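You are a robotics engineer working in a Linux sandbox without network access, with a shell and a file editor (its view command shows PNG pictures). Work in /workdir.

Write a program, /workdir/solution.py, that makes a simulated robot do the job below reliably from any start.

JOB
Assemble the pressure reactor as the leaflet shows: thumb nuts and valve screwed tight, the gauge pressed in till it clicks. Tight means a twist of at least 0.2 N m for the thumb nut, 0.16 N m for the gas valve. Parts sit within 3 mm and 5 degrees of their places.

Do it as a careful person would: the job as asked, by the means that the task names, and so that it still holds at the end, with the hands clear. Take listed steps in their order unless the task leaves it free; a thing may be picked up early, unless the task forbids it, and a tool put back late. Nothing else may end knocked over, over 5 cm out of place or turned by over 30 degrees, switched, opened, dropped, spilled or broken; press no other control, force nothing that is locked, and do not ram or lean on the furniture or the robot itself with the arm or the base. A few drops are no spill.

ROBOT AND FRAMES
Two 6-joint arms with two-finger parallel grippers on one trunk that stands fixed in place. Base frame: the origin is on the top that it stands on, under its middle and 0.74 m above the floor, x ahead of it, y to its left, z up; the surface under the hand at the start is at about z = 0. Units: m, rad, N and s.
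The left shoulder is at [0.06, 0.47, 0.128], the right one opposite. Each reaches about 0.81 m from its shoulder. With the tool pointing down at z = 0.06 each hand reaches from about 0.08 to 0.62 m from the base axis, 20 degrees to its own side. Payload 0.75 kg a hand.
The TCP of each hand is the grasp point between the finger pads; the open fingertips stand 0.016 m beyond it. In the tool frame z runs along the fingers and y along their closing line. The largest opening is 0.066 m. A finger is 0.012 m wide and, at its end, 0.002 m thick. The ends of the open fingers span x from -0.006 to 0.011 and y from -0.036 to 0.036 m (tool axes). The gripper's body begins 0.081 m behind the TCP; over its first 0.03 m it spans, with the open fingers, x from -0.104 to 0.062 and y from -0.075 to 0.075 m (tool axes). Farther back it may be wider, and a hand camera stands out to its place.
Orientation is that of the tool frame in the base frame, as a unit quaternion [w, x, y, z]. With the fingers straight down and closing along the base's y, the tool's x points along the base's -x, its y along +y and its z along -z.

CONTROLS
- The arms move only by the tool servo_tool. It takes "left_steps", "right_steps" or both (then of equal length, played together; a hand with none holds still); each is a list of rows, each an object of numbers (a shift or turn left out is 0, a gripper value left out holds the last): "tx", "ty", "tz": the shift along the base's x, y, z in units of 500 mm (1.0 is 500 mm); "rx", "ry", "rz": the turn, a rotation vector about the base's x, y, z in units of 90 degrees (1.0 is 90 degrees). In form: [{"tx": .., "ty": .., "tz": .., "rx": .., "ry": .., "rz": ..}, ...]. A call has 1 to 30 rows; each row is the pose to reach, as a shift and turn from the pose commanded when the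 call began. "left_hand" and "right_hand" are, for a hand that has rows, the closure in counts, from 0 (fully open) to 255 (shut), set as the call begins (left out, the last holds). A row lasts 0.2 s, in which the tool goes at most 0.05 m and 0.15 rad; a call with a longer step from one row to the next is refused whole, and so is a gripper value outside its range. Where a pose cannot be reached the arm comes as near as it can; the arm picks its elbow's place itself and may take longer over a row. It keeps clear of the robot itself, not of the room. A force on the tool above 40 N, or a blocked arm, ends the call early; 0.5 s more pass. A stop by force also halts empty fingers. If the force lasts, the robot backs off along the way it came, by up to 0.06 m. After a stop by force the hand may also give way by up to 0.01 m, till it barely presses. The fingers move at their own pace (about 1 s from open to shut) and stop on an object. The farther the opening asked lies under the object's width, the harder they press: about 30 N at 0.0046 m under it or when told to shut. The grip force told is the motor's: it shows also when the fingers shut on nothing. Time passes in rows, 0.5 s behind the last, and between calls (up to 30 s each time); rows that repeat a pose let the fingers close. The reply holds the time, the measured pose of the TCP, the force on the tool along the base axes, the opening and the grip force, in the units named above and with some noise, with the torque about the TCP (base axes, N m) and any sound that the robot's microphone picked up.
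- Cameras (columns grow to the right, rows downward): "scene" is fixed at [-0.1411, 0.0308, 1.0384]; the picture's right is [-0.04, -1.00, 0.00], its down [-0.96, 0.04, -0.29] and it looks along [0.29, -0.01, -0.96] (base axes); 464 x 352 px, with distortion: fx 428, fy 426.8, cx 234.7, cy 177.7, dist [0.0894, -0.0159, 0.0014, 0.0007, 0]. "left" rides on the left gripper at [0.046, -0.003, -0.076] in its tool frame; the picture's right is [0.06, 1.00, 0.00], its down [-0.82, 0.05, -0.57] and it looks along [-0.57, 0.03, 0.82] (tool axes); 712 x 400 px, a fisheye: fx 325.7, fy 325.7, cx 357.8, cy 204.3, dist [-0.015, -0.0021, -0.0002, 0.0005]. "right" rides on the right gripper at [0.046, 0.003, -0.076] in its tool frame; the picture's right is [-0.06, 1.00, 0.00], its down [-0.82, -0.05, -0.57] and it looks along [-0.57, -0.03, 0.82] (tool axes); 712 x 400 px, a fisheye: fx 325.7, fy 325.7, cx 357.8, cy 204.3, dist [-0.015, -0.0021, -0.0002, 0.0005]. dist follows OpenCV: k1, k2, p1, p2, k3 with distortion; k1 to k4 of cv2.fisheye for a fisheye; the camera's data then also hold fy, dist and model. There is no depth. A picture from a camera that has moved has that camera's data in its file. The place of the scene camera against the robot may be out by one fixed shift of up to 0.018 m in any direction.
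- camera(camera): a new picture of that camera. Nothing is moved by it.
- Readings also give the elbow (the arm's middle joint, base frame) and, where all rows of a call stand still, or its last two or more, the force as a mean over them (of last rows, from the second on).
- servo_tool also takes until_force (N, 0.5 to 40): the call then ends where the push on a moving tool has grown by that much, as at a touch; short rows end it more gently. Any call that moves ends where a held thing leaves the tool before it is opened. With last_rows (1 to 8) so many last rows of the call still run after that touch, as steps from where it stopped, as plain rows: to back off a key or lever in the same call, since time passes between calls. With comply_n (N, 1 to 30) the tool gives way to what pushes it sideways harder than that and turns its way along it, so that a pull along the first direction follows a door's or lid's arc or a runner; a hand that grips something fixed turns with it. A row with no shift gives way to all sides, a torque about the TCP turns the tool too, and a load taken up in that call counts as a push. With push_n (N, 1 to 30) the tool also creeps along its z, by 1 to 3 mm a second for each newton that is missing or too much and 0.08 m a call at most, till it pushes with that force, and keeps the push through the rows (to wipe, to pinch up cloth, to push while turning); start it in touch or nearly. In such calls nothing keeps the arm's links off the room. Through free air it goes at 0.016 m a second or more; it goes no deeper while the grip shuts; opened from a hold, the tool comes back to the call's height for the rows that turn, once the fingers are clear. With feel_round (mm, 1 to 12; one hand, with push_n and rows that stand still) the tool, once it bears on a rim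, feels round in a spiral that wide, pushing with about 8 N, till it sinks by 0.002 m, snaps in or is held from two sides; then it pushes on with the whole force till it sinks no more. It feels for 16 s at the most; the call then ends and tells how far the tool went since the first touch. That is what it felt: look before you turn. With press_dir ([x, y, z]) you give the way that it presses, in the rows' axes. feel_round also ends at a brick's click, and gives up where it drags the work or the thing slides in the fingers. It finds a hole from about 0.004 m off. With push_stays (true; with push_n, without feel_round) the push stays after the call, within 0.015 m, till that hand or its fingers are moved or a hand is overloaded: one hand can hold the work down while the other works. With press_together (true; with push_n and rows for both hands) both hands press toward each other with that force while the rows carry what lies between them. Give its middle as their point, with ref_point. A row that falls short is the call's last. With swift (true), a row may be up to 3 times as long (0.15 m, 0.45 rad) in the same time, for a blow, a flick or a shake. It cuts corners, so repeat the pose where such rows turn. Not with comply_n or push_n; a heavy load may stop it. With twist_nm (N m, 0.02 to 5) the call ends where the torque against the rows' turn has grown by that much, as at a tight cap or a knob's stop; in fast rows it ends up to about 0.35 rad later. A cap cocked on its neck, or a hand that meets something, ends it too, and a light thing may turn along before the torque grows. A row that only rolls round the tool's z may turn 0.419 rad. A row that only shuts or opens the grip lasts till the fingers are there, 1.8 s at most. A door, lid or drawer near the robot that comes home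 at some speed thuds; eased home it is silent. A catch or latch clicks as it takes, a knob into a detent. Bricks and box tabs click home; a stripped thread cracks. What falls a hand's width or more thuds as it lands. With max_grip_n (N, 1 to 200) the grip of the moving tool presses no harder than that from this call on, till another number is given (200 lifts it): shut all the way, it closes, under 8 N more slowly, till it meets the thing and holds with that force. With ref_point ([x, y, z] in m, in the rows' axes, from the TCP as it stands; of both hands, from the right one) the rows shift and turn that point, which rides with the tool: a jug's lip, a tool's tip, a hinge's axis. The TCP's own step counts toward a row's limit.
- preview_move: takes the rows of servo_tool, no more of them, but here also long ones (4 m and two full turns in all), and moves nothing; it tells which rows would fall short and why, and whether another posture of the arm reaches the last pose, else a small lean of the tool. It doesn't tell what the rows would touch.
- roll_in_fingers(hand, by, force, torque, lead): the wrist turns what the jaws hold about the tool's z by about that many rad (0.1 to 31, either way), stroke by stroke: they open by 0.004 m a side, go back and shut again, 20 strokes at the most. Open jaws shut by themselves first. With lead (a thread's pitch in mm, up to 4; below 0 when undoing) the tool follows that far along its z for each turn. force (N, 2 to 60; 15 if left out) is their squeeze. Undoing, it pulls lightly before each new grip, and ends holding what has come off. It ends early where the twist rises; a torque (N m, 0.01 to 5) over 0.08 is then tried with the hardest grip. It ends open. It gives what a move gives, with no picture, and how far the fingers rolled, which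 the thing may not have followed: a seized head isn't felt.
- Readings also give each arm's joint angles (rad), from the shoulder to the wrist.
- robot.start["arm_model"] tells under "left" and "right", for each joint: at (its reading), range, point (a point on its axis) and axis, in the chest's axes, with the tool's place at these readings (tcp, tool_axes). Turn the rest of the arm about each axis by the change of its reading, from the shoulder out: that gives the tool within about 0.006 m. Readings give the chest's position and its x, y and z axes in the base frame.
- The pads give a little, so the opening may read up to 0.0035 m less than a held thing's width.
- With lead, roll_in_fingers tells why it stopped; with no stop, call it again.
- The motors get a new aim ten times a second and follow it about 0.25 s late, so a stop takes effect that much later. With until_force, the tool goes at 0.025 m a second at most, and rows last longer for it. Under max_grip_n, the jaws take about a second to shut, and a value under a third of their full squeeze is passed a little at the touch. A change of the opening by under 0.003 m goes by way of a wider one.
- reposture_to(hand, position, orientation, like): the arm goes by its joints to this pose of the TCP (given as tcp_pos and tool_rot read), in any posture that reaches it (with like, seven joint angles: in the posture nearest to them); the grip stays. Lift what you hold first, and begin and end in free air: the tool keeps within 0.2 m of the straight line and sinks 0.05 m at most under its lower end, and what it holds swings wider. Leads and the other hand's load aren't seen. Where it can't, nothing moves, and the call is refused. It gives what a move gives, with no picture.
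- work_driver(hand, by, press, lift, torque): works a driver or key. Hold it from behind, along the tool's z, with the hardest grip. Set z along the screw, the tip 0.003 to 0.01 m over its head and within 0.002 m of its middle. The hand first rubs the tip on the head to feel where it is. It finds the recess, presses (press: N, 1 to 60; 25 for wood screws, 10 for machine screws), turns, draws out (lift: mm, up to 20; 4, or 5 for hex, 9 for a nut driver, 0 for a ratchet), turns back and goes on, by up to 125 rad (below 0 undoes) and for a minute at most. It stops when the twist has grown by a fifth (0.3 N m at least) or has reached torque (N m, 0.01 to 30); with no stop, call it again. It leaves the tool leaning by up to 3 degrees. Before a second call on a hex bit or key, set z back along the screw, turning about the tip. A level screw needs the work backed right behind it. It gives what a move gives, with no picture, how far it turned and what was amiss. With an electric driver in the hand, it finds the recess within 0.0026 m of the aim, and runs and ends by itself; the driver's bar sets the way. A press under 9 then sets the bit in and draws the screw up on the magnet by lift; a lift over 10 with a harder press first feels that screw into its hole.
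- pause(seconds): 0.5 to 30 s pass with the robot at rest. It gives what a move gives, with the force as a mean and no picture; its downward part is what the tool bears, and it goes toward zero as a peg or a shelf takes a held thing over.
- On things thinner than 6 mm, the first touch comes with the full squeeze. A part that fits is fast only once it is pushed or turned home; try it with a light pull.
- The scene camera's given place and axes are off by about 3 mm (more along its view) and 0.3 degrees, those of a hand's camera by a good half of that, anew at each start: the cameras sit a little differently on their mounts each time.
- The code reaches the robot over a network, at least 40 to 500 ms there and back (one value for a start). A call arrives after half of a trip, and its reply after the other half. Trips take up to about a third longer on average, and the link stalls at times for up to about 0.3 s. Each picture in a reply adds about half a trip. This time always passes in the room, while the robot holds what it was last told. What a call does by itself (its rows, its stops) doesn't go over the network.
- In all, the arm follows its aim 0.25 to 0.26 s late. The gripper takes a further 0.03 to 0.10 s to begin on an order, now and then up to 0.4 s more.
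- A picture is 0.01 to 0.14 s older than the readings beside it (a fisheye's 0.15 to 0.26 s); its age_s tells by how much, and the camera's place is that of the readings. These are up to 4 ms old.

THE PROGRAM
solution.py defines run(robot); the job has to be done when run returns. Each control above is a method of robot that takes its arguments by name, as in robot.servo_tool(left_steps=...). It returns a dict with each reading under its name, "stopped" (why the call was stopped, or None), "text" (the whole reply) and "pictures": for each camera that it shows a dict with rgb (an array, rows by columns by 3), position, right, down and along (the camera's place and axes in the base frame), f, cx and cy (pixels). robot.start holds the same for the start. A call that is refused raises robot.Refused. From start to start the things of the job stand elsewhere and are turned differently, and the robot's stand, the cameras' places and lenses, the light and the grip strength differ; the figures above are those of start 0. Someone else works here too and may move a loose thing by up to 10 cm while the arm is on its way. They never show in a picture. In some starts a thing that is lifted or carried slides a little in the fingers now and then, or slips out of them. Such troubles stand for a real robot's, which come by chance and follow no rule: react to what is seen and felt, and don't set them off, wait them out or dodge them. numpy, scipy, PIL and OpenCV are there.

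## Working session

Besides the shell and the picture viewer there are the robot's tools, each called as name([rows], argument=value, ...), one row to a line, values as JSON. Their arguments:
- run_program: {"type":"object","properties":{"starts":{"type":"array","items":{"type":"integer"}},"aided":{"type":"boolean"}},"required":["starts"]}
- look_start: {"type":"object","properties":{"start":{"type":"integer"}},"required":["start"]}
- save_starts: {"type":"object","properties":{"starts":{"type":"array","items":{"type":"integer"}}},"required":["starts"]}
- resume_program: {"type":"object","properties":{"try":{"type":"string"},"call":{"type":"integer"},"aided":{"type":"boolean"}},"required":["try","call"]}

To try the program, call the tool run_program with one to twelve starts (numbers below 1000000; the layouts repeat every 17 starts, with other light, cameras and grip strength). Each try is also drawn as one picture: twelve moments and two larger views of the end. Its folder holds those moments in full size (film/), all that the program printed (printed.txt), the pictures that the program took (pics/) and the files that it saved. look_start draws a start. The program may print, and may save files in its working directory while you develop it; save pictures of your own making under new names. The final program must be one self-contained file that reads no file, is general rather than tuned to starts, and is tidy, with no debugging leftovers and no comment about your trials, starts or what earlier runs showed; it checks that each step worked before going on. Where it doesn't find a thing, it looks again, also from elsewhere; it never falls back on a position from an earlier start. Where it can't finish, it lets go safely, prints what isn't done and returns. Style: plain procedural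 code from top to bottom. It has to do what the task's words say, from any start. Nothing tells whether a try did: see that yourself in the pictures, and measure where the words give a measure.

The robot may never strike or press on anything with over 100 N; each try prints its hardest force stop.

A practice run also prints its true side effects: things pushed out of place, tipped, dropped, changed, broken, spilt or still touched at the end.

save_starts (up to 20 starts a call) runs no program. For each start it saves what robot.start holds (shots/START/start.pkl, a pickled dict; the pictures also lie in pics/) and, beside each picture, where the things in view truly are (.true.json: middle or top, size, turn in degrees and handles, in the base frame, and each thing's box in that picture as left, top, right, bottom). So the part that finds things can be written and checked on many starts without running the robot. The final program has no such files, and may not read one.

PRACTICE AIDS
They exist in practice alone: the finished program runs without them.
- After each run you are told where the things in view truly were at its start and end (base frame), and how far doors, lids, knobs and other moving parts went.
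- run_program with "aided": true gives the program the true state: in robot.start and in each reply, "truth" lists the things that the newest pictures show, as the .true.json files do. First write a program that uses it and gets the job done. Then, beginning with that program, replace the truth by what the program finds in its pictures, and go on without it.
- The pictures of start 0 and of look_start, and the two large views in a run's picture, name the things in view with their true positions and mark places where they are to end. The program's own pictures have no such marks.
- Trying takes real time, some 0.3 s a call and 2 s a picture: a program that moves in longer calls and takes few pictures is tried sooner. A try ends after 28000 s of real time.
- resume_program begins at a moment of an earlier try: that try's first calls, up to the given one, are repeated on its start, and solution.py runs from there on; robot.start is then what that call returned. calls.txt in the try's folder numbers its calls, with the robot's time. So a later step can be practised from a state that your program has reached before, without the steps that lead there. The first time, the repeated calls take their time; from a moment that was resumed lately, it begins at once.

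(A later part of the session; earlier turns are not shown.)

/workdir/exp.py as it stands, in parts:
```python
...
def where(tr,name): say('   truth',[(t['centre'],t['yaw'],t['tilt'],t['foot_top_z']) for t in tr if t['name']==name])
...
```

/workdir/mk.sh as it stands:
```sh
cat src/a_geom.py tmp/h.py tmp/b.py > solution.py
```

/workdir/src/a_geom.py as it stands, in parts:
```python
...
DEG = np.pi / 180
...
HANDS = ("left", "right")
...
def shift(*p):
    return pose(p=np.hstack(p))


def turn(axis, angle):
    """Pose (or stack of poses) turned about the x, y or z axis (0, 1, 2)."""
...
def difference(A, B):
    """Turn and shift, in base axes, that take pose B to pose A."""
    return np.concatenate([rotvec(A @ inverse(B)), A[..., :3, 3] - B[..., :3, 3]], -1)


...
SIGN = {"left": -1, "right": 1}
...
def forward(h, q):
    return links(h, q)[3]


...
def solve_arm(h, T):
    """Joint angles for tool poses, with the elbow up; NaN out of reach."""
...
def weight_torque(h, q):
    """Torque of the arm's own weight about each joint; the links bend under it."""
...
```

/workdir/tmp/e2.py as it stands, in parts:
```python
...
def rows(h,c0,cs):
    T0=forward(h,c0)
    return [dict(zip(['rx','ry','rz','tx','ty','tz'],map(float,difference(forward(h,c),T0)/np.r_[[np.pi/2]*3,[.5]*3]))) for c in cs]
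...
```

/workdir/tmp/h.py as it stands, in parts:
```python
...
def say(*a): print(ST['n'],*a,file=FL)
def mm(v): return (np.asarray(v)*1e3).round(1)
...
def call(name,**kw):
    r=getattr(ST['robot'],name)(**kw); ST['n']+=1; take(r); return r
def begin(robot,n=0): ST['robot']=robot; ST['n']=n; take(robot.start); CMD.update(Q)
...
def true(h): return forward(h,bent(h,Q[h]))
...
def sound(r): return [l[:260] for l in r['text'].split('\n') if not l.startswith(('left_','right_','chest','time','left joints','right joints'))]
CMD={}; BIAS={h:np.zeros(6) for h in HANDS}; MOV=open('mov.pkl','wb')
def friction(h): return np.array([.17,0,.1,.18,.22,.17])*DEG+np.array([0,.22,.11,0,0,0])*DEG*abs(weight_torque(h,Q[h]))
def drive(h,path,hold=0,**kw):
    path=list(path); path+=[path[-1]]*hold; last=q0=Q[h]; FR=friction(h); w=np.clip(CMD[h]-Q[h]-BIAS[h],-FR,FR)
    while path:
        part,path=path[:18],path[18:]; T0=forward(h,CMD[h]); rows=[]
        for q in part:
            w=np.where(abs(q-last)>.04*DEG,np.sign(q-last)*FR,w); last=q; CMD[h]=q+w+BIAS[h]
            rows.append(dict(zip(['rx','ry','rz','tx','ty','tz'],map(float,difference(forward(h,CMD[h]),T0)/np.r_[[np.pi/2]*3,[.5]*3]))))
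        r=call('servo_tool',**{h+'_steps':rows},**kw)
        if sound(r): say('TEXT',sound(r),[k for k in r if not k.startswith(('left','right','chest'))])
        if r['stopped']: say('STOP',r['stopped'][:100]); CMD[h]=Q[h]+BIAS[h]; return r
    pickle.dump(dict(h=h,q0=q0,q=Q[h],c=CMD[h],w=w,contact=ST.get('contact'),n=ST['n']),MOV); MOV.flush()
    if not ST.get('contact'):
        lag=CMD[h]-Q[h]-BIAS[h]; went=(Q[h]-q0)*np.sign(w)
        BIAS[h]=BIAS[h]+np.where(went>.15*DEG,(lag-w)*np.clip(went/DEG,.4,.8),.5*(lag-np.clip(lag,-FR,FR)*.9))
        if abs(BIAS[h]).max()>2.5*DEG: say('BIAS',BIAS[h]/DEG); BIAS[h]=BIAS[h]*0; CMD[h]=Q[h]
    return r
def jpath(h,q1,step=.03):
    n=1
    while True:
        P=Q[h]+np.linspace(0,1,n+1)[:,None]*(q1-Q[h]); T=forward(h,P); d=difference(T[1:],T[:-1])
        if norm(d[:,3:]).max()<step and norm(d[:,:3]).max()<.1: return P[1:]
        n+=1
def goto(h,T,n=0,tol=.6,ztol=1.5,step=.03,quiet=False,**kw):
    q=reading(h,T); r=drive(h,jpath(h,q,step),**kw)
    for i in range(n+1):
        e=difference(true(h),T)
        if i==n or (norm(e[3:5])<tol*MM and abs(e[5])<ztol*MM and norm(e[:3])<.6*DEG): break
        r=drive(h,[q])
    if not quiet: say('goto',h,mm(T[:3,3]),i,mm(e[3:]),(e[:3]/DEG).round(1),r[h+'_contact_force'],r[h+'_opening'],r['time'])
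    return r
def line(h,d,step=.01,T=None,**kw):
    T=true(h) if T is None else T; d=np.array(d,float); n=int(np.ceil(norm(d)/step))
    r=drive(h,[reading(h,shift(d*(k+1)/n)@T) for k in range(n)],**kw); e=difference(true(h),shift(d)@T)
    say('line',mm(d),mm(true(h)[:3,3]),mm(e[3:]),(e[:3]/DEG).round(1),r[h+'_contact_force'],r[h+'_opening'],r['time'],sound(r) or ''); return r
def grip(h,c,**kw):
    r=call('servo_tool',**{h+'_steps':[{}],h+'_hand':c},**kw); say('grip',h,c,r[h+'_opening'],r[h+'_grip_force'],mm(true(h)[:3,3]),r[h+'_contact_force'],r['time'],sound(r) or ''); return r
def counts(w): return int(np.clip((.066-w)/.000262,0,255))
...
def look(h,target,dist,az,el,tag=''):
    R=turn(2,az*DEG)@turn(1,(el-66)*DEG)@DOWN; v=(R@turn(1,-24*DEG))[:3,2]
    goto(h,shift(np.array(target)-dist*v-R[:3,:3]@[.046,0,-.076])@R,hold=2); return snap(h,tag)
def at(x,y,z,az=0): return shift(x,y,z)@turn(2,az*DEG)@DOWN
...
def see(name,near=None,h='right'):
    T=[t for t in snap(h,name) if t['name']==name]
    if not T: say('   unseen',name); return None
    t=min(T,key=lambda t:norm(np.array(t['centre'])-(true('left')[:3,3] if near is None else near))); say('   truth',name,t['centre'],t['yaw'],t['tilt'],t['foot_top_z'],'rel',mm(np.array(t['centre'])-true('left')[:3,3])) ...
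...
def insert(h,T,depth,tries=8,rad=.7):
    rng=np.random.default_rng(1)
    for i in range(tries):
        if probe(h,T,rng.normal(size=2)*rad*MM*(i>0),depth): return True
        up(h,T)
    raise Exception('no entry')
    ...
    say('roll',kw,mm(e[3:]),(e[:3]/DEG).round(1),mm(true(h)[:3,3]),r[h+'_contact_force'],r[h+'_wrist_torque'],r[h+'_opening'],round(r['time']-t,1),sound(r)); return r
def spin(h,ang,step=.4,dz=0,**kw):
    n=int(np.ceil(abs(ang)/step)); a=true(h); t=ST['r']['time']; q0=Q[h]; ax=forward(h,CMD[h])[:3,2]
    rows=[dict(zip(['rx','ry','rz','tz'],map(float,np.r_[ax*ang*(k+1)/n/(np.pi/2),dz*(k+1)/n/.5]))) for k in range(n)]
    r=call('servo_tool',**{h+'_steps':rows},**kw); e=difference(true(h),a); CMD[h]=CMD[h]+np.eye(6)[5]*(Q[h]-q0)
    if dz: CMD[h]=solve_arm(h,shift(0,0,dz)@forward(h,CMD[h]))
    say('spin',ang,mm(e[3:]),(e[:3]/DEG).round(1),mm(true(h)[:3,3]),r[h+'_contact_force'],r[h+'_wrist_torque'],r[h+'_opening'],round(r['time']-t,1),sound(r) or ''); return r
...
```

run_program(starts=[4,0,9])

```text
start 4: the program ran to its end; ended at 356 s after 259 calls; force stops 0; side effects: none; picture: runs/024_start4/film.png
truly, at the start (base frame, m): white liner middle [0.379, 0.097, 0.046], turned -11.0 degrees; liner lid middle [0.057, 0.295, 0.008], turned 80.0 degrees; red gasket middle [0.165, 0.272, 0.029], turned -84.0 degrees; reactor head middle [0.275, 0.284, 0.041], turned -84.0 degrees; thumb nut middle [0.187, -0.017, 0.016], turned -78.0 degrees; thumb nut middle [0.1, -0.01, 0.016], turned 83.0 degrees; thumb nut middle [0.344, -0.221, 0.016], turned -156.0 degrees; thumb nut middle [0.2, -0.084, 0.028], turned -131.0 degrees; gas valve middle [0.36, 0.028, 0.03], turned -113.0 degrees; pressure gauge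 middle [0.159, 0.083, 0.038], turned -10.0 degrees; parts board middle [0.265, -0.11, 0.012], turned -90.0 degrees; parts board middle [0.23, 0.279, 0.016], turned -84.0 degrees; leaflet middle [0.522, 0.004, 0.133], turned -90.0 degrees; yellow sample tube middle [0.257, -0.415, 0.101], turned -90.0 degrees; green sample tube middle [0.309, -0.415, 0.101], turned -90.0 degrees; red sample tube middle [0.361, -0.415, 0.101], turned -90.0 degrees
truly, at the end (base frame, m): white liner middle [0.379, 0.097, 0.046], turned -11.0 degrees; liner lid middle [0.057, 0.295, 0.008], turned 80.0 degrees; red gasket middle [0.165, 0.272, 0.029], turned -84.0 degrees; reactor head middle [0.275, 0.284, 0.041], turned -84.0 degrees; thumb nut middle [0.187, -0.017, 0.016], turned -78.0 degrees; thumb nut middle [0.1, -0.01, 0.016], turned 83.0 degrees; thumb nut middle [0.344, -0.221, 0.016], turned -156.0 degrees; thumb nut middle [0.2, -0.084, 0.028], turned -131.0 degrees; gas valve middle [0.36, 0.028, 0.03], turned -113.0 degrees; pressure gauge middle [0.159, 0.083, 0.038], turned -10.0 degrees; yellow sample tube middle [0.257, -0.415, 0.101], turned -90.0 degrees; green sample tube middle [0.309, -0.415, 0.101], turned -90.0 degrees; parts board middle [0.23, 0.279, 0.016], turned -84.0 degrees; red sample tube middle [0.361, -0.415, 0.101], turned -90.0 degrees; parts board middle [0.265, -0.11, 0.012], turned -90.0 degrees; blue sample tube middle [0.413, -0.415, 0.101], turned -90.0 degrees

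start 0: the program ran to its end; ended at 351 s after 260 calls; force stops 0; side effects: none; picture: runs/024_start0/film.png
truly, at the start (base frame, m): white liner middle [0.181, 0.331, 0.046], turned 105.0 degrees; liner lid middle [0.477, 0.231, 0.008], turned 62.0 degrees; red gasket middle [0.142, 0.156, 0.029], turned -86.0 degrees; reactor head middle [0.252, 0.164, 0.041], turned -86.0 degrees; thumb nut middle [0.086, -0.203, 0.016], turned -143.0 degrees; thumb nut middle [0.208, -0.339, 0.016], turned -116.0 degrees; thumb nut middle [0.147, 0.04, 0.016], turned 89.0 degrees; thumb nut middle [0.268, 0.029, 0.016], turned 34.0 degrees; gas valve middle [0.119, -0.143, 0.03], turned 107.0 degrees; pressure gauge middle [0.177, -0.368, 0.019], turned -23.0 degrees; leaflet middle [0.475, -0.202, 0.133], turned -88.0 degrees; parts board middle [0.207, 0.16, 0.016], turned -86.0 degrees; parts board middle [0.215, -0.26, 0.012], turned -90.0 degrees
truly, at the end (base frame, m): white liner middle [0.181, 0.331, 0.046], turned 105.0 degrees; liner lid middle [0.477, 0.231, 0.008], turned 62.0 degrees; red gasket middle [0.142, 0.156, 0.029], turned -86.0 degrees; reactor head middle [0.252, 0.164, 0.041], turned -86.0 degrees; thumb nut middle [0.086, -0.203, 0.016], turned -143.0 degrees; thumb nut middle [0.208, -0.339, 0.016], turned -116.0 degrees; thumb nut middle [0.147, 0.04, 0.016], turned 89.0 degrees; thumb nut middle [0.268, 0.029, 0.016], turned 34.0 degrees; gas valve middle [0.119, -0.143, 0.03], turned 107.0 degrees; pressure gauge middle [0.177, -0.368, 0.019], turned -23.0 degrees; parts board middle [0.215, -0.26, 0.012], turned -90.0 degrees; parts board middle [0.207, 0.16, 0.016], turned -86.0 degrees; leaflet middle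 [0.475, -0.202, 0.133], turned -88.0 degrees; yellow sample tube middle [0.207, -0.565, 0.101], turned -90.0 degrees; green sample tube middle [0.259, -0.565, 0.101], turned -90.0 degrees; red sample tube middle [0.311, -0.565, 0.101], turned -90.0 degrees

start 9: the program ran to its end; ended at 360 s after 259 calls; force stops 0; side effects: none; picture: runs/024_start9/film.png
truly, at the start (base frame, m): white liner middle [0.479, 0.374, 0.046], turned -167.0 degrees; liner lid middle [0.067, 0.311, 0.008], turned 95.0 degrees; red gasket middle [0.156, 0.133, 0.029], turned -79.0 degrees; reactor head middle [0.264, 0.154, 0.041], turned -79.0 degrees; thumb nut middle [0.043, -0.164, 0.016], turned -116.0 degrees; thumb nut middle [0.409, -0.16, 0.016], turned -78.0 degrees; thumb nut middle [0.309, -0.228, 0.013], turned -84.0 degrees; thumb nut middle [0.108, -0.169, 0.028], turned 75.0 degrees; gas valve middle [0.021, -0.249, 0.013], turned 103.0 degrees; pressure gauge middle [0.228, -0.315, 0.038], turned 10.0 degrees; parts board middle [0.22, 0.146, 0.016], turned -79.0 degrees; parts board middle [0.175, -0.194, 0.012], turned -84.0 degrees; leaflet middle [0.534, -0.09, 0.133], turned -90.0 degrees; green sample tube middle [0.309, -0.515, 0.101], turned -90.0 degrees; yellow sample tube middle [0.257, -0.515, 0.101], turned -90.0 degrees; red sample tube middle [0.361, -0.515, 0.101], turned -90.0 degrees
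truly, at the end (base frame, m): white liner middle [0.479, 0.374, 0.046], turned -167.0 degrees; liner lid middle [0.067, 0.311, 0.008], turned 95.0 degrees; red gasket middle [0.156, 0.133, 0.029], turned -79.0 degrees; reactor head middle [0.264, 0.154, 0.041], turned -79.0 degrees; thumb nut middle [0.043, -0.164, 0.016], turned -116.0 degrees; thumb nut middle [0.409, -0.16, 0.016], turned -78.0 degrees; thumb nut middle [0.309, -0.228, 0.013], turned -84.0 degrees; thumb nut middle [0.108, -0.169, 0.028], turned 75.0 degrees; gas valve middle [0.021, -0.249, 0.013], turned 103.0 degrees; pressure gauge middle [0.228, -0.315, 0.038], turned 10.0 degrees; parts board middle [0.175, -0.194, 0.012], turned -84.0 degrees; parts board middle [0.22, 0.146, 0.016], turned -79.0 degrees; yellow sample tube middle [0.257, -0.515, 0.101], turned -90.0 degrees; green sample tube middle [0.309, -0.515, 0.101], turned -90.0 degrees; red sample tube middle [0.361, -0.515, 0.101], turned -90.0 degrees; blue sample tube middle [0.413, -0.515, 0.101], turned -90.0 degrees
```

```bash
cd /workdir; ls runs | tail -3; cat runs/024_start4/log.txt runs/024_start9/log.txt | cut -c1-300
```

```text
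024_start0
024_start4
024_start9
1 sync right 1.0 [ 0.01  0.17 -0.   -0.1   0.12 -0.01] [ 0.01  0.17 -0.   -0.1   0.12 -0.01] []
3 sync left 0.9 [-0.    0.17 -0.03 -0.02  0.   -0.  ] [-0.    0.17 -0.03 -0.02  0.   -0.  ] []
9 spin [  -0.19   -0.1     0.11    0.12    0.61 -114.19]
34 spin [   0.37   -0.1     0.04    0.21    0.53 -114.31]
59 spin [  -0.52    0.39    0.1    -0.05    0.4  -114.31]
84 spin [  -0.1    -0.01    0.76    0.02   -0.26 -113.85]
109 spin [   0.12    0.12    1.49    0.01   -0.81 -113.61]
130 sync left 0.9 [-0.03 -0.01 -0.14 -0.01 -0.01 -0.  ] [ 0.17  0.97  0.9  -0.02  0.14 -0.23] []
136 spin [   0.41   -0.13   -0.53    0.02   -0.4  -113.91]
161 spin [   0.3    -0.2     0.52   -0.29    0.11 -114.25]
186 spin [  -0.05   -0.21   -0.31    0.13   -0.2  -114.19]
212 spin [   0.17   -0.12    1.09    0.29   -0.58 -113.81]
237 spin [  -0.1    -0.5    -0.49   -0.32    0.02 -114.31]
258 sync right 0.9 [-0.02 -0.02  0.1  -0.02  0.24 -0.  ] [ 0.15  0.88 -0.   -0.04 -0.1   0.4 ] []
1 sync right 0.9 [-0.    0.09 -0.01 -0.   -0.01 -0.  ] [-0.    0.09 -0.01 -0.   -0.01 -0.  ] []
3 sync left 0.9 [-0.01  0.19  0.01 -0.01  0.01 -0.  ] [-0.01  0.19  0.01 -0.01  0.01 -0.  ] []
9 spin [   0.15    0.03    0.09   -0.      0.12 -114.24]
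34 spin [  -0.01   -0.01    0.31    0.01    0.01 -114.32]
59 spin [  -0.14   -0.16   -0.3    -0.48    0.17 -113.97]
84 spin [  -0.11   -0.04    0.08   -0.28   -0.09 -114.22]
109 spin [   0.15    0.      0.     -0.13    0.39 -114.39]
130 sync left 0.8 [ 0.13 -0.    0.02 -0.02 -0.01 -0.02] [-0.16  0.12  0.   -0.03 -0.16  0.07] []
136 spin [   0.24   -0.     -0.06   -0.41    0.34 -114.14]
162 spin [   0.05   -0.31   -0.29    0.03    0.23 -114.78]
187 spin [  -0.14   -0.07    0.18   -0.     -0.03 -113.5 ]
212 spin [   0.1    -0.02   -0.59   -0.05    0.39 -114.07]
237 spin [   0.14   -0.02   -0.25   -0.22   -0.4  -114.39]
258 sync right 0.9 [ 0.07 -0.14 -0.01 -0.21 -0.33  0.18] [-0.02  1.27  0.66 -0.26  0.37 -0.01] []
```

```bash
cd /workdir; cat > tmp/an.py <<'EOF'
import sys,pickle; sys.path.insert(0,'src')
from a_geom import *
import matplotlib; matplotlib.use('Agg'); import matplotlib.pyplot as plt
EOF
python3 -c "import matplotlib" 2>&1; cat > tmp/an.py <<'EOF'
import sys,pickle; sys.path.insert(0,'src')
from a_geom import *
np.set_printoptions(linewidth=200,suppress=True,precision=2)
for s in (4,0,9):
  R=pickle.load(open('runs/024_start%d/rec.pkl'%s,'rb'))
  for h in HANDS:
    D=[r for r in R if r['h']==h]; q=np.array([r['q'] for r in D]); q0=np.array([r['q0'] for r in D]); c=np.array([r['c'] for r in D]); c0=np.array([r['c0'] for r in D]); tag=np.array([r['tag'] for r in D])
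    tau=weight_torque(h,q); lag=(q-c)/DEG; went=(q-q0)/DEG
    print(s,h)
    for j in range(6):
        out=[]
        for name,m in(('far',(tag=='far')&(abs(went[:,j])>2)),('near',(tag=='near')&(abs(went[:,j])>.35))):
            sg=np.sign(went[m,j]); A=np.c_[0*sg+1,sg]
            x=np.linalg.lstsq(A,lag[m,j],rcond=None)[0]; e=lag[m,j]-A@x; o='%s n%2d bias %5.2f fr %5.2f sd %.2f'%(name,m.sum(),x[0],-x[1],e.std())
            if j in(1,2):
                t=tau[m,j]; A=np.c_[A,t-t.mean(),sg*(t-t.mean())]; x=np.linalg.lstsq(A,lag[m,j],rcond=None)[0]; o+=' tau %.1f: %s sd %.2f'%(t.mean(),x[2:],(lag[m,j]-A@x).std())
            out.append(o)
        print('  ',j,' | '.join(out))
EOF
python3 tmp/an.py
```

```text
Traceback (most recent call last):
  File "<string>", line 1, in <module>
    import matplotlib
ModuleNotFoundError: No module named 'matplotlib'
4 left
   0 far n25 bias -0.12 fr  0.28 sd 0.19 | near n54 bias -0.07 fr  0.21 sd 0.15
   1 far n27 bias  0.85 fr  0.91 sd 0.41 tau 3.8: [ 0.23 -0.09] sd 0.28 | near n32 bias  0.87 fr  0.84 sd 0.42 tau 3.4: [ 0.24 -0.06] sd 0.25
   2 far n28 bias  0.34 fr  0.66 sd 0.50 tau 2.8: [0.1  1.35] sd 0.48 | near n50 bias  0.27 fr  0.41 sd 0.58 tau 2.8: [-0.09  0.03] sd 0.58
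   3 far n26 bias  0.06 fr  0.32 sd 0.15 | near n58 bias  0.05 fr  0.20 sd 0.16
   4 far n25 bias  0.01 fr  0.30 sd 0.34 | near n58 bias  0.04 fr  0.19 sd 0.26
   5 far n28 bias -0.14 fr  0.45 sd 0.17 | near n67 bias -0.14 fr  0.18 sd 0.20
4 right
   0 far n29 bias -0.13 fr  0.18 sd 0.17 | near n64 bias -0.10 fr  0.16 sd 0.17
   1 far n29 bias  1.12 fr  1.10 sd 0.42 tau 4.6: [ 0.2  -0.07] sd 0.35 | near n36 bias  1.02 fr  1.09 sd 0.31 tau 4.4: [ 0.19 -0.16] sd 0.23
   2 far n27 bias  0.30 fr  0.63 sd 0.56 tau 2.8: [-2.    0.49] sd 0.53 | near n46 bias  0.32 fr  0.42 sd 0.51 tau 2.8: [-0.16  1.44] sd 0.49
   3 far n22 bias  0.00 fr  0.30 sd 0.17 | near n63 bias -0.00 fr  0.20 sd 0.17
   4 far n28 bias -0.03 fr  0.37 sd 0.29 | near n54 bias -0.00 fr  0.17 sd 0.28
   5 far n29 bias -0.21 fr  0.30 sd 0.21 | near n60 bias -0.12 fr  0.21 sd 0.20
0 left
   0 far n26 bias -0.09 fr  0.22 sd 0.17 | near n67 bias -0.06 fr  0.18 sd 0.16
   1 far n27 bias  1.04 fr  0.78 sd 0.29 tau 4.3: [ 0.23 -0.08] sd 0.20 | near n45 bias  1.05 fr  0.72 sd 0.22 tau 4.3: [ 0.17 -0.07] sd 0.15
   2 far n28 bias  0.27 fr  0.47 sd 0.32 tau 2.8: [-1.28  0.68] sd 0.30 | near n47 bias  0.20 fr  0.41 sd 0.23 tau 2.8: [0.38 0.17] sd 0.23
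   3 far n28 bias  0.05 fr  0.28 sd 0.24 | near n68 bias  0.02 fr  0.21 sd 0.16
   4 far n29 bias -0.04 fr  0.21 sd 0.25 | near n60 bias  0.04 fr  0.25 sd 0.20
   5 far n30 bias -0.18 fr  0.28 sd 0.23 | near n59 bias -0.10 fr  0.14 sd 0.19
0 right
   0 far n26 bias  0.03 fr  0.21 sd 0.11 | near n63 bias -0.04 fr  0.21 sd 0.19
   1 far n25 bias  0.98 fr  0.88 sd 0.27 tau 4.5: [ 0.16 -0.15] sd 0.21 | near n40 bias  0.99 fr  0.76 sd 0.62 tau 4.4: [ 0.19 -0.08] sd 0.53
   2 far n27 bias  0.33 fr  0.65 sd 0.34 tau 2.8: [ 1.07 -1.72] sd 0.31 | near n46 bias  0.31 fr  0.35 sd 0.34 tau 2.8: [1.7  0.24] sd 0.31
   3 far n28 bias -0.05 fr  0.28 sd 0.13 | near n58 bias -0.00 fr  0.22 sd 0.15
   4 far n25 bias  0.00 fr  0.29 sd 0.24 | near n54 bias -0.00 fr  0.23 sd 0.23
   5 far n28 bias -0.07 fr  0.30 sd 0.25 | near n60 bias -0.06 fr  0.19 sd 0.25
9 left
   0 far n27 bias -0.01 fr  0.15 sd 0.10 | near n53 bias -0.01 fr  0.17 sd 0.12
   1 far n29 bias  1.04 fr  0.88 sd 0.30 tau 4.2: [ 0.18 -0.11] sd 0.16 | near n30 bias  0.93 fr  0.75 sd 0.26 tau 4.1: [ 0.22 -0.1 ] sd 0.14
   2 far n29 bias  0.29 fr  0.57 sd 0.23 tau 2.8: [ 0.43 -0.41] sd 0.22 | near n52 bias  0.15 fr  0.33 sd 0.21 tau 2.8: [ 0.4 -0.2] sd 0.20
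   3 far n25 bias  0.06 fr  0.22 sd 0.14 | near n59 bias  0.03 fr  0.19 sd 0.14
   4 far n28 bias  0.04 fr  0.24 sd 0.16 | near n62 bias  0.07 fr  0.24 sd 0.16
   5 far n30 bias -0.08 fr  0.37 sd 0.17 | near n55 bias -0.04 fr  0.16 sd 0.16
9 right
   0 far n25 bias  0.01 fr  0.23 sd 0.11 | near n66 bias -0.02 fr  0.17 sd 0.12
   1 far n27 bias  0.95 fr  0.94 sd 0.25 tau 4.3: [ 0.14 -0.11] sd 0.14 | near n35 bias  1.10 fr  0.81 sd 0.55 tau 4.2: [ 0.25 -0.07] sd 0.40
   2 far n28 bias  0.36 fr  0.69 sd 0.25 tau 2.9: [-0.34 -0.89] sd 0.23 | near n54 bias  0.26 fr  0.50 sd 0.27 tau 2.8: [0.2  0.06] sd 0.26
   3 far n27 bias -0.05 fr  0.29 sd 0.18 | near n64 bias -0.02 fr  0.16 sd 0.16
   4 far n28 bias  0.08 fr  0.39 sd 0.20 | near n53 bias  0.15 fr  0.29 sd 0.21
   5 far n30 bias  0.04 fr  0.36 sd 0.18 | near n61 bias -0.03 fr  0.23 sd 0.16
```

```bash
cd /workdir; cat > tmp/an.py <<'EOF'
import sys,pickle; sys.path.insert(0,'src')
from a_geom import *
np.set_printoptions(linewidth=200,suppress=True,precision=2)
for s in (4,0,9):
  R=pickle.load(open('runs/024_start%d/rec.pkl'%s,'rb'))
  for h in HANDS:
    D=[r for r in R if r['h']==h]; q=np.array([r['q'] for r in D]); q0=np.array([r['q0'] for r in D]); c=np.array([r['c'] for r in D]); c0=np.array([r['c0'] for r in D]); tag=np.array([r['tag'] for r in D])
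    tau=weight_torque(h,q); lag=(q-c)/DEG; went=(q-q0)/DEG
    B=tau*[0,.23,.1,0,0,0]; F=np.array([.18,.3,.42,.2,.22,.18])+abs(tau)*[0,.125,0,0,0,0]
    e=lag-B+F*np.sign(went); e[abs(went)<.3]=np.nan
    def cc(a,b): m=np.isfinite(a+b); return np.corrcoef(a[m],b[m])[0,1]
    near=tag[1:]=='near'
    print(s,h,'sd',np.nanstd(e,0),'ac1',np.array([cc(e[1:,j][near],e[:-1,j][near]) for j in range(6)]),'x12 %.2f x24 %.2f x14 %.2f x35 %.2f'%(cc(e[:,1],e[:,2]),cc(e[:,2],e[:,4]),cc(e[:,1],e[:,4]),cc(e[:,3],e[:,5])))
    if s==4 and h=='left':
        for i in range(40): print(tag[i],c[i,2]/DEG//.1/10,((c-c0)[i]/DEG)[[1,2,4]],went[i,[1,2,4]],(lag-B)[i,[1,2,4]])
EOF
python3 tmp/an.py
```

```text
4 left sd [0.18 0.39 0.55 0.17 0.29 0.25] ac1 [ 0.27  0.87  0.6  -0.11  0.37  0.51] x12 -0.71 x24 -0.77 x14 0.36 x35 -0.20
park 94.2 [-28.04  27.23   0.2 ] [-26.78  27.36   0.22] [ 0.89 -0.18  0.02]
far 81.8 [ 21.75 -12.41 -24.2 ] [ 20.18 -11.3  -24.08] [-1.14  0.91  0.15]
near 81.4 [ 1.84 -0.44  1.15] [ 1.89 -0.53  0.67] [-1.13  0.81 -0.33]
near 80.6 [-0.35 -0.71  2.96] [ 0.04 -0.88  3.04] [-0.73  0.64 -0.26]
near 82.6 [-1.39  1.95  3.3 ] [0.06 1.08 2.9 ] [ 0.72 -0.24 -0.65]
spin 82.6 [0. 0. 0.] [-0.1   0.11  0.61] [ 0.62 -0.12 -0.04]
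far 75.5 [ 5.7  -7.11 11.84] [ 4.13 -6.44 11.78] [-1.01  0.55 -0.11]
near 74.6 [-0.72 -0.9   0.24] [ 0.25 -0.81  0.29] [-0.04  0.64 -0.05]
near 74.2 [-0.66 -0.36 -0.36] [ 0.02 -0.96  0.09] [0.63 0.03 0.41]
near 72.9 [ 1.27 -1.29 -0.86] [-0.02 -1.02 -0.8 ] [-0.65  0.31  0.46]
far 109.5 [-33.48  36.55   0.07] [-32.68  36.15  -0.77] [ 0.83 -0.09 -0.38]
near 108.7 [-2.33 -0.76  0.36] [-2.18  0.06  0.39] [ 1.02  0.72 -0.36]
near 109.6 [-1.31  0.84  0.6 ] [-1.19 -0.02  0.87] [ 1.16 -0.14 -0.09]
near 108.1 [ 1.72 -1.46  1.72] [ 0.3  -0.95  1.61] [-0.27  0.37 -0.2 ]
far 74.7 [ 41.47 -33.41 -18.  ] [ 41.67 -33.52 -17.07] [-0.94  0.25  0.73]
near 73.3 [-1.15 -1.43 -1.6 ] [ 0.19 -1.28 -1.75] [0.39 0.4  0.58]
near 72.7 [-0.68 -0.58  0.1 ] [-0.01 -0.51 -0.37] [1.05 0.47 0.11]
near 73.7 [ 0.19  1.04 -0.71] [-0.06  0.41 -0.59] [ 0.8  -0.16  0.22]
far 36.6 [ 19.07 -37.13  36.01] [ 16.9  -35.63  35.07] [-1.59  1.37 -0.71]
near 35.2 [-0.34 -1.4   0.62] [ 0.1  -1.17  0.73] [-1.15  1.6  -0.6 ]
near 32.9 [ 1.17 -2.3   1.68] [ 1.5  -4.1   2.72] [-0.83 -0.19  0.44]
near 31.1 [-0.19 -1.86  0.15] [-0.01 -1.51  0.04] [-0.65  0.16  0.32]
far 71.3 [-23.38  40.21 -22.68] [-21.62  38.92 -22.16] [ 1.42 -1.16  0.84]
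near 72.1 [-1.27  0.8  -0.65] [-1.6   1.49 -1.2 ] [ 1.12 -0.47  0.3 ]
near 73.2 [1.57 1.19 0.23] [-0.    0.97 -0.02] [-0.45 -0.69  0.05]
near 71.5 [-2.79 -1.8   0.78] [-0.86 -0.79  0.7 ] [ 1.5   0.32 -0.03]
far 97.4 [-12.32  25.97  -0.83] [-12.87  24.69  -0.58] [ 1.23 -0.95  0.22]
near 97.3 [ 1.83 -0.1   0.02] [-0.03  0.4  -0.23] [-0.63 -0.45 -0.02]
near 97.2 [ 0.14 -0.16 -0.77] [ 0.19  0.03 -0.69] [-0.59 -0.26  0.06]
near 97.3 [-1.17  0.11  0.56] [-0.    0.19 -0.02] [ 0.58 -0.18 -0.52]
spin 97.3 [0. 0. 0.] [-0.1   0.04  0.53] [ 0.48 -0.14  0.01]
far 94.6 [ 2.61 -2.7   6.34] [ 1.43 -1.9   5.9 ] [-0.73  0.66 -0.43]
near 94.2 [-1.32 -0.4   0.93] [ 0.01 -0.63  1.26] [ 0.61  0.43 -0.11]
near 95.1 [0.1  0.93 0.13] [-0.05  0.18  0.1 ] [ 0.46 -0.32 -0.14]
near 94.0 [-0.55 -1.11  0.19] [ 0.02 -0.37  0.41] [1.03 0.42 0.08]
far 44.5 [ 37.41 -49.47   1.47] [ 35.86 -49.4    1.44] [-1.19  0.47  0.05]
near 43.9 [ 1.27 -0.63  1.6 ] [ 1.14 -0.37  1.25] [-1.34  0.74 -0.3 ]
near 45.6 [0.86 1.67 2.56] [0.7  0.93 2.23] [-1.51 -0.01 -0.63]
near 45.6 [-0.23  0.03 -2.27] [-0.01  0.41 -1.59] [-1.29  0.38  0.05]
far 107.0 [-45.8   61.39 -14.22] [-44.28  59.91 -13.73] [ 1.05 -1.1   0.54]
4 right sd [0.17 0.46 0.52 0.18 0.3  0.24] ac1 [0.63 0.84 0.77 0.06 0.25 0.37] x12 -0.80 x24 -0.76 x14 0.39 x35 -0.12
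0 left sd [0.16 0.19 0.26 0.2  0.22 0.22] ac1 [ 0.44 -0.01 -0.03  0.39  0.39  0.21] x12 -0.71 x24 -0.76 x14 0.52 x35 -0.31
0 right sd [0.18 0.46 0.38 0.16 0.24 0.26] ac1 [0.61 0.42 0.26 0.35 0.15 0.56] x12 -0.33 x24 -0.78 x14 0.23 x35 -0.36
9 left sd [0.13 0.27 0.24 0.15 0.16 0.2 ] ac1 [ 0.24  0.29  0.1  -0.02  0.03 -0.27] x12 -0.58 x24 -0.66 x14 0.42 x35 -0.32
9 right sd [0.12 0.36 0.31 0.17 0.24 0.2 ] ac1 [ 0.18 -0.03  0.45  0.24  0.11 -0.06] x12 -0.63 x24 -0.77 x14 0.53 x35 -0.31
```

```bash
cd /workdir
python3 - <<'EOF'
s=open('tmp/h.py').read()
a=s.index('def friction(h)'); b=s.index('def jpath(')
s=s[:a]+'''def friction(h,q): return (np.array([.18,.3,.42,.2,.22,.18])+abs(weight_torque(h,q))*[0,.125,0,0,0,0])*DEG
def droop(h,q): return weight_torque(h,q)*[0,.23,.1,0,0,0]*DEG
def sync(h,q=None):
    q=Q[h]-droop(h,Q[h]) if q is None else q; T=forward(h,q); x,y,z,w=Rotation.from_matrix(T[:3,:3]).as_quat()
    call('reposture_to',hand=h,position=list(map(float,T[:3,3])),orientation=[float(v) for v in (w,x,y,z)],like=list(map(float,np.insert(q,2,0)))); CMD[h]=q; BIAS[h]=np.zeros(6)
def drive(h,path,hold=0,relax=False,**kw):
    path=list(path); path+=[path[-1]]*hold; last=q0=Q[h]; FR=friction(h,q0); w=np.clip(CMD[h]-Q[h]+droop(h,q0)-BIAS[h],-FR,FR)
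    while path:
        part,path=path[:24],path[24:]; T0=forward(h,CMD[h]); rows=[]
        for q in part:
            FR=friction(h,q); w=np.where(abs(q-last)>.04*DEG,np.sign(q-last)*FR,w*(not relax)); last=q; CMD[h]=q+w-droop(h,q)+BIAS[h]
            rows.append(dict(zip(['rx','ry','rz','tx','ty','tz'],map(float,difference(forward(h,CMD[h]),T0)/np.r_[[np.pi/2]*3,[.5]*3]))))
        r=call('servo_tool',**{h+'_steps':rows},**kw)
        if sound(r): say('TEXT',sound(r))
        if r['stopped']: CMD[h]=Q[h]; return r
    if not ST.get('contact') and not relax:
        lag=CMD[h]-Q[h]+droop(h,Q[h])-BIAS[h]; went=(Q[h]-q0)*np.sign(w)
        BIAS[h]=BIAS[h]*.85+np.where(went>.15*DEG,(lag-w)*.45,.5*(lag-np.clip(lag,-FR,FR)*.9))
        if abs(BIAS[h]).max()>2.5*DEG: say('BIAS',BIAS[h]/DEG); BIAS[h]=BIAS[h]*0
    return r
'''+s[b:]
s=s.replace("CMD[h]=Q[h]+BIAS[h]","CMD[h]=Q[h]")
a=s.index('def spin(')
s=s[:a]+'''def spin(h,ang,step=.38,dz=0,**kw):
    n=int(np.ceil(abs(ang)/step)); a=true(h); t=ST['r']['time']; q=Q[h]; q1=solve_arm(h,shift(0,0,dz)@forward(h,q)); q1[5]=q[5]+SIGN[h]*ang
    T0=forward(h,CMD[h]); c=q-droop(h,q)+BIAS[h]; rows=[]
    for k in range(n):
        CMD[h]=c+(q1-q)*(k+1)/n; rows.append(dict(zip(['rx','ry','rz','tx','ty','tz'],map(float,difference(forward(h,CMD[h]),T0)/np.r_[[np.pi/2]*3,[.5]*3]))))
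    r=call('servo_tool',**{h+'_steps':rows},**kw); e=difference(true(h),a)
    if r['stopped']: CMD[h]=Q[h]
    say('spin',ang,mm(e[3:]),((Q[h]-q)/DEG).round(1),mm(true(h)[:3,3]),r[h+'_contact_force'],r[h+'_wrist_torque'],r[h+'_opening'],round(r['time']-t,1),sound(r) or ''); return r
'''
open('tmp/h.py','w').write(s)
EOF
cat > tmp/b.py <<'EOF'
def rolled(h,x,y,z,roll):
    T=at(x,y,z); return T@turn(2,SIGN[h]*(roll-solve_arm(h,T)[5]))
def run(robot):
    begin(robot,406); h='left'
    sync('right'); look('right',C+Z*.14,.24,85,5)
    call('servo_tool',left_steps=[dict(tz=.04),dict(tz=.06)]); sync(h)
    for k in range(9):
        T=rolled(h,.2575,.119,.167,2.6)
        goto(h,shift(0,0,.022)@T); goto(h,T,n=3,tol=1.2,step=.01)
        grip(h,255)
        r=spin(h,5.2,dz=-.001,twist_nm=.25); see('thumb nut')
        if r['stopped']:
            r=call('pause',seconds=.5); say(r[h+'_wrist_torque']); see('reactor head')
            r=spin(h,.3,step=.05,twist_nm=.25); see('thumb nut')
            for i in range(4): r=spin(h,.05,step=.05); see('thumb nut')
            see('reactor head'); break
        grip(h,counts(.036)); line(h,[0,0,.022])
EOF
sh mk.sh
```

```text
(no output)
```

resume_program(try="020_start4", call=406, aided=true)

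```text
start 4: the program crashed; ended at 443 s after 9 calls; force stops 0; side effects: pr nut0 is still touched; picture: runs/025_start4/film.png
truly, at the start (base frame, m): white liner middle [0.379, 0.097, 0.046], turned -11.0 degrees; liner lid middle [0.057, 0.295, 0.008], turned 80.0 degrees; red gasket middle [0.165, 0.272, 0.029], turned -84.0 degrees; reactor head middle [0.275, 0.284, 0.041], turned -84.0 degrees; thumb nut middle [0.187, -0.017, 0.016], turned -78.0 degrees; thumb nut middle [0.1, -0.01, 0.016], turned 83.0 degrees; thumb nut middle [0.344, -0.221, 0.016], turned -156.0 degrees; thumb nut middle [0.2, -0.084, 0.028], turned -131.0 degrees; gas valve middle [0.36, 0.028, 0.03], turned -113.0 degrees; pressure gauge middle [0.159, 0.083, 0.038], turned -10.0 degrees; parts board middle [0.265, -0.11, 0.012], turned -90.0 degrees; parts board middle [0.23, 0.279, 0.016], turned -84.0 degrees; leaflet middle [0.522, 0.004, 0.133], turned -90.0 degrees; yellow sample tube middle [0.257, -0.415, 0.101], turned -90.0 degrees; green sample tube middle [0.309, -0.415, 0.101], turned -90.0 degrees; red sample tube middle [0.361, -0.415, 0.101], turned -90.0 degrees
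truly, at the end (base frame, m): red gasket middle [0.285, 0.09, 0.115], turned -78.0 degrees; reactor head middle [0.285, 0.091, 0.139], turned -90.0 degrees; thumb nut middle [0.256, 0.119, 0.148], turned 161.0 degrees; thumb nut middle [0.1, -0.01, 0.016], turned 83.0 degrees; thumb nut middle [0.344, -0.221, 0.016], turned -156.0 degrees; thumb nut middle [0.2, -0.084, 0.028], turned -131.0 degrees; gas valve middle [0.36, 0.028, 0.03], turned -113.0 degrees; pressure gauge middle [0.159, 0.083, 0.038], turned -10.0 degrees; parts board middle [0.265, -0.11, 0.012], turned -90.0 degrees; parts board middle [0.229, 0.284, 0.016], turned -86.0 degrees; leaflet middle [0.522, 0.004, 0.133], turned -90.0 degrees
Traceback (most recent call last):
  File "solution.py", line 273, in run
    r=spin(h,5.2,dz=-.001,twist_nm=.25); see('thumb nut')
  File "solution.py", line 260, in spin
    r=call('servo_tool',**{h+'_steps':rows},**kw); e=difference(true(h),a)
  File "solution.py", line 160, in call
    r=getattr(ST['robot'],name)(**kw); ST['n']+=1; take(r); return r
Refused: row 1 steps farther than a row can; nothing moved
```

```bash
cd /workdir; cat runs/025_start4/log.txt | cut -c1-320
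```

```text
408 goto right [271.9 -59.7 164.3] 0 [ 0.5 -0.2 -3.6] [-0.2  0.1  0.1] [2.2, 3.6, -0.9] 0.066 436.4
412 goto left [257.5 119.  189. ] 0 [ 0.4 -0.1 -0.1] [0.1 0.2 0.1] [1.6, -2.6, 1.8] 0.0346 440.4
413 goto left [257.5 119.  167. ] 0 [0.5 0.1 0.5] [-0.1 -0.  -0.2] [0.5, -0.7, 1.9] 0.0346 441.9
414 grip left 255 0.0246 23.1 [258.6 119.3 166.3] [1.3, -1.1, 9.6] 443.1 
```

```bash
cd /workdir; python3 - <<'EOF'
s=open('tmp/h.py').read()
s=s.replace("""    for k in range(n):
        CMD[h]=c+(q1-q)*(k+1)/n;""","""    for k in range(-1,n):
        CMD[h]=c+(q1-q)*(k+1)/n;""")
open('tmp/h.py','w').write(s)
EOF
sh mk.sh
```

```text
(no output)
```

resume_program(try="020_start4", call=406, aided=true)

```text
start 4: the program ran to its end; ended at 642 s after 105 calls; force stops 0; side effects: none; picture: runs/026_start4/film.png
truly, at the start (base frame, m): white liner middle [0.379, 0.097, 0.046], turned -11.0 degrees; liner lid middle [0.057, 0.295, 0.008], turned 80.0 degrees; red gasket middle [0.165, 0.272, 0.029], turned -84.0 degrees; reactor head middle [0.275, 0.284, 0.041], turned -84.0 degrees; thumb nut middle [0.187, -0.017, 0.016], turned -78.0 degrees; thumb nut middle [0.1, -0.01, 0.016], turned 83.0 degrees; thumb nut middle [0.344, -0.221, 0.016], turned -156.0 degrees; thumb nut middle [0.2, -0.084, 0.028], turned -131.0 degrees; gas valve middle [0.36, 0.028, 0.03], turned -113.0 degrees; pressure gauge middle [0.159, 0.083, 0.038], turned -10.0 degrees; parts board middle [0.265, -0.11, 0.012], turned -90.0 degrees; parts board middle [0.23, 0.279, 0.016], turned -84.0 degrees; leaflet middle [0.522, 0.004, 0.133], turned -90.0 degrees; yellow sample tube middle [0.257, -0.415, 0.101], turned -90.0 degrees; green sample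 tube middle [0.309, -0.415, 0.101], turned -90.0 degrees; red sample tube middle [0.361, -0.415, 0.101], turned -90.0 degrees
truly, at the end (base frame, m): white liner middle [0.285, 0.09, 0.078], turned -1.0 degrees; red gasket middle [0.285, 0.089, 0.115], turned -78.0 degrees; reactor head middle [0.283, 0.091, 0.142], turned -90.0 degrees; thumb nut middle [0.256, 0.119, 0.142], turned 154.0 degrees; thumb nut middle [0.1, -0.01, 0.016], turned 83.0 degrees; thumb nut middle [0.344, -0.221, 0.016], turned -156.0 degrees; thumb nut middle [0.2, -0.084, 0.028], turned -131.0 degrees; gas valve middle [0.36, 0.028, 0.03], turned -113.0 degrees; pressure gauge middle [0.159, 0.083, 0.038], turned -10.0 degrees; parts board middle [0.265, -0.11, 0.012], turned -90.0 degrees; leaflet middle [0.522, 0.004, 0.133], turned -90.0 degrees; parts board middle [0.229, 0.284, 0.016], turned -86.0 degrees
```

```bash
cd /workdir; cat runs/026_start4/log.txt | cut -c1-320 | grep -v "line\|189"
```

```text
408 goto right [271.9 -59.7 164.3] 0 [ 0.5 -0.2 -3.6] [-0.2  0.1  0.1] [2.2, 3.6, -0.9] 0.066 436.4
413 goto left [257.5 119.  167. ] 0 [0.7 0.2 0.7] [-0.2 -0.  -0.1] [0.4, -0.6, 2.0] 0.0346 441.7
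414 grip left 255 0.0246 23.1 [258.6 119.5 167.1] [1.2, -0.8, 7.0] 442.8 
415 spin 5.2 [-0.4 -0.2 -0.8] [   0.     0.     0.1    0.1   -0.1 -297. ] [258.2 119.4 166.3] [-1.0, 1.4, -2.3] [-0.25, 0.04, 0.03] 0.0246 3.7 
416    truth thumb nut [0.256, 0.119, 0.147] -136.0 0 [0.132, 0.163] rel [ -2.2  -0.4 -19.3]
417 grip left 114 0.0367 0.1 [258.7 118.6 166.5] [1.5, -2.3, 1.7] 447.9 
422 goto left [257.5 119.  167. ] 0 [-0.2  0.3 -0.1] [-0.1 -0.1  0.2] [0.6, -1.2, 2.6] 0.0367 463.4
423 grip left 255 0.025 23.0 [258.4 120.1 165.6] [3.1, 0.9, 6.5] 464.5 
424 spin 5.2 [-0.7 -0.8 -0.8] [   0.1    0.1    0.     0.    -0.1 -297.2] [257.6 119.3 164.8] [-0.2, 0.4, 2.1] [-0.21, 0.02, 0.03] 0.025 3.8 
425    truth thumb nut [0.256, 0.119, 0.146] -71.0 0 [0.131, 0.162] rel [ -1.6  -0.3 -18.8]
426 grip left 114 0.0369 0.1 [257.7 119.3 164.8] [-0.7, -0.8, -0.5] 469.7 
431 goto left [257.5 119.  167. ] 0 [-1.1 -0.  -1. ] [-0.   0.1  0. ] [0.7, -1.1, 1.4] 0.0369 485.2
432 grip left 255 0.025 23.2 [258.7 120.3 165.4] [1.6, -1.7, 8.7] 486.3 
433 spin 5.2 [-1.3 -1.1 -0.9] [   0.2    0.2   -0.1    0.     0.1 -297.5] [257.4 119.2 164.5] [-3.2, 3.5, -1.0] [-0.25, 0.0, 0.03] 0.025 3.8 
434    truth thumb nut [0.256, 0.119, 0.145] -4.0 0 [0.13, 0.161] rel [ -1.4  -0.2 -19.5]
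435 grip left 114 0.0371 0.1 [258.  119.5 164.5] [-0.1, 1.1, -0.8] 491.5 
440 goto left [257.5 119.  167. ] 0 [ 0.2 -0.2  0.4] [-0.3 -0.3  0. ] [-0.1, -1.1, 1.8] 0.0371 507.1
441 grip left 255 0.025 23.1 [258.7 119.1 166.8] [0.9, 0.0, 6.7] 508.2 
442 spin 5.2 [-0.2 -0.  -0.6] [   0.    -0.     0.1    0.    -0.1 -296.9] [258.5 119.1 166.2] [1.1, -1.1, -4.7] [-0.23, 0.03, 0.01] 0.025 3.7 
443    truth thumb nut [0.256, 0.119, 0.144] 60.0 0 [0.129, 0.16] rel [ -2.5  -0.1 -22.2]
444 grip left 114 0.0366 0.0 [258.4 119.3 166.2] [-0.5, -1.2, 0.0] 513.3 
450 goto left [257.5 119.  167. ] 1 [ 0.  -0.2 -1. ] [ 0.1  0.1 -0.2] [-2.4, 4.9, -1.5] 0.0366 529.5
451 grip left 255 0.0249 23.1 [258.8 118.2 166. ] [-1.9, 5.9, 0.9] 530.8 
452 spin 5.2 [ 0.3  0.3 -0.7] [  -0.     0.     0.1   -0.1   -0.1 -297. ] [259.  118.5 165.3] [0.0, -0.7, 1.2] [-0.05, 0.08, 0.01] 0.0249 3.7 
453    truth thumb nut [0.256, 0.119, 0.143] 122.0 0 [0.127, 0.158] rel [ -3.    0.5 -22.3]
454 grip left 114 0.0366 0.1 [259.  117.7 165.3] [0.7, -0.9, 0.5] 536.0 
461 goto left [257.5 119.  167. ] 2 [ 0.6 -0.  -0.5] [-0.3  0.1  0.1] [1.4, -1.3, -0.8] 0.0366 553.2
462 grip left 255 0.0248 22.4 [258.8 119.1 166.7] [0.5, -0.9, -4.5] 554.4 
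463 spin 5.2 [ 0.1 -0.1 -0.5] [  -0.     0.     0.     0.    -0.1 -296.7] [258.9 118.9 166.2] [-0.5, -0.5, 0.8] [0.01, -0.02, 0.15] 0.025 4.5 
464    truth thumb nut [0.256, 0.119, 0.142] -130.0 0 [0.127, 0.158] rel [ -2.9   0.1 -24.2]
465 grip left 114 0.0364 0.2 [259.1 119.  166.2] [0.0, -1.4, 0.5] 560.8 
471 goto left [257.5 119.  167. ] 1 [-0.4 -0.2  0.1] [-0.  -0.1  0. ] [-0.3, -1.2, 0.9] 0.0364 577.1
472 grip left 255 0.0245 23.1 [258.5 119.9 166.2] [1.2, -0.8, 4.3] 578.2 
473 spin 5.2 [10.2 -5.7  0.1] [  -0.6    0.1   -0.2   -0.6   -2.7 -296. ] [268.7 114.2 166.3] [17.8, -25.6, -2.7] [-0.01, -0.32, 0.31] 0.0175 3.7 
474    truth thumb nut [0.256, 0.119, 0.142] -164.0 0 [0.126, 0.158] rel [-12.7   4.8 -24.3]
475 grip left 114 0.0362 0.0 [268.8 113.7 166.2] [0.5, 1.1, -1.5] 584.3 ["left hand out of reach, approached as far as the arm can: row 1 (row 1: the arm can't take that pose from this posture; short by 0.0 m and 0.052 rad)"]
483 goto left [257.5 119.  167. ] 3 [-0.8  0.1 -1.1] [-0.3  0.2  0.4] [-1.2, 3.2, -0.3] 0.0362 602.5
484 grip left 255 0.0245 23.1 [258.6 118.7 165.8] [-1.8, 4.9, -0.1] 603.7 
485 spin 5.2 [ 3.1 -1.7 -2.9] [   1.    -0.2    0.9   -2.6   -2.  -295. ] [261.7 117.  162.8] [2.3, -4.0, 1.8] [0.07, 0.06, 0.04] 0.0245 3.7 
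486    truth thumb nut [0.256, 0.119, 0.142] 175.0 0 [0.126, 0.157] rel [ -5.7   2.  -20.8]
487 grip left 114 0.0365 0.1 [261.1 116.7 162.7] [1.4, -3.3, 0.4] 608.8 
495 goto left [257.5 119.  167. ] 3 [0.2 0.3 0.2] [-0.5  0.2  0.9] [-1.7, 4.0, -1.8] 0.0365 627.2
496 grip left 255 0.0247 22.7 [258.7 119.7 167.5] [-1.4, 5.7, -0.1] 628.3 
497 spin 5.2 [-3.5 -3.2  7.1] [   2.6    0.7   -2.3   -4.     2.7 -204.8] [255.2 116.6 174.6] [-2.4, 3.1, -2.2] [0.0, -0.03, -0.02] 0.0 3.2 ['stopped in row 13 (left hand): the held thing left the tool; the commanded pose is now the measured one']
498    truth thumb nut [0.256, 0.119, 0.142] 154.0 0 [0.126, 0.157] rel [  0.8   2.4 -32.6]
499 [-0.02, -0.08, -0.01]
500    truth reactor head [0.283, 0.091, 0.142] -90.0 7 [0.113, 0.171] rel [ 27.7 -25.4 -33.1]
501 spin 0.3 [-0.1 -1.4  9.2] [  0.8  -0.   -1.7  -1.4   1.7 -17. ] [255.3 115.  184.3] [-0.3, 0.7, -0.5] [0.02, 0.02, 0.01] 0.0 2.5 
502    truth thumb nut [0.256, 0.119, 0.142] 154.0 0 [0.126, 0.157] rel [  0.7   4.  -42.3]
503 spin 0.05 [ 1.1 -0.8  8.9] [ 0.6 -0.  -1.6 -1.4  1.5 -2.7] [256.4 114.2 193.1] [-1.4, 3.6, -1.7] [-0.08, 0.0, -0.01] 0.0 1.5 
504    truth thumb nut [0.256, 0.119, 0.142] 154.0 0 [0.126, 0.157] rel [ -0.4   4.8 -51.1]
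505 spin 0.05 [-0.1 -0.9 10.4] [ 0.6  0.  -2.  -1.1  2.  -2.8] [256.3 113.3 203.5] [-1.3, 2.4, -0.7] [-0.01, 0.02, 0.02] 0.0 1.5 
506    truth thumb nut [0.256, 0.119, 0.142] 154.0 0 [0.126, 0.157] rel [ -0.3   5.7 -61.5]
507 spin 0.05 [-0.2 -0.6  9.8] [ 0.6  0.  -1.8 -1.1  1.8 -2.7] [256.1 112.7 213.3] [-1.5, 3.8, -2.8] [-0.08, -0.01, -0.01] 0.0 1.4 
508    truth thumb nut [0.256, 0.119, 0.142] 154.0 0 [0.126, 0.157] rel [ -0.1   6.3 -71.3]
509 spin 0.05 [ 0.2  0.2 10.6] [ 0.4 -0.  -1.9 -1.   2.  -3.2] [256.3 112.9 223.9] [-3.0, 3.7, -2.2] [-0.1, -0.06, 0.0] 0.0 1.4 
510    truth thumb nut [0.256, 0.119, 0.142] 154.0 0 [0.126, 0.157] rel [ -0.3   6.1 -81.9]
511    truth reactor head [0.283, 0.091, 0.142] -90.0 7 [0.113, 0.171] rel [ 26.7 -21.9 -81.9]
```

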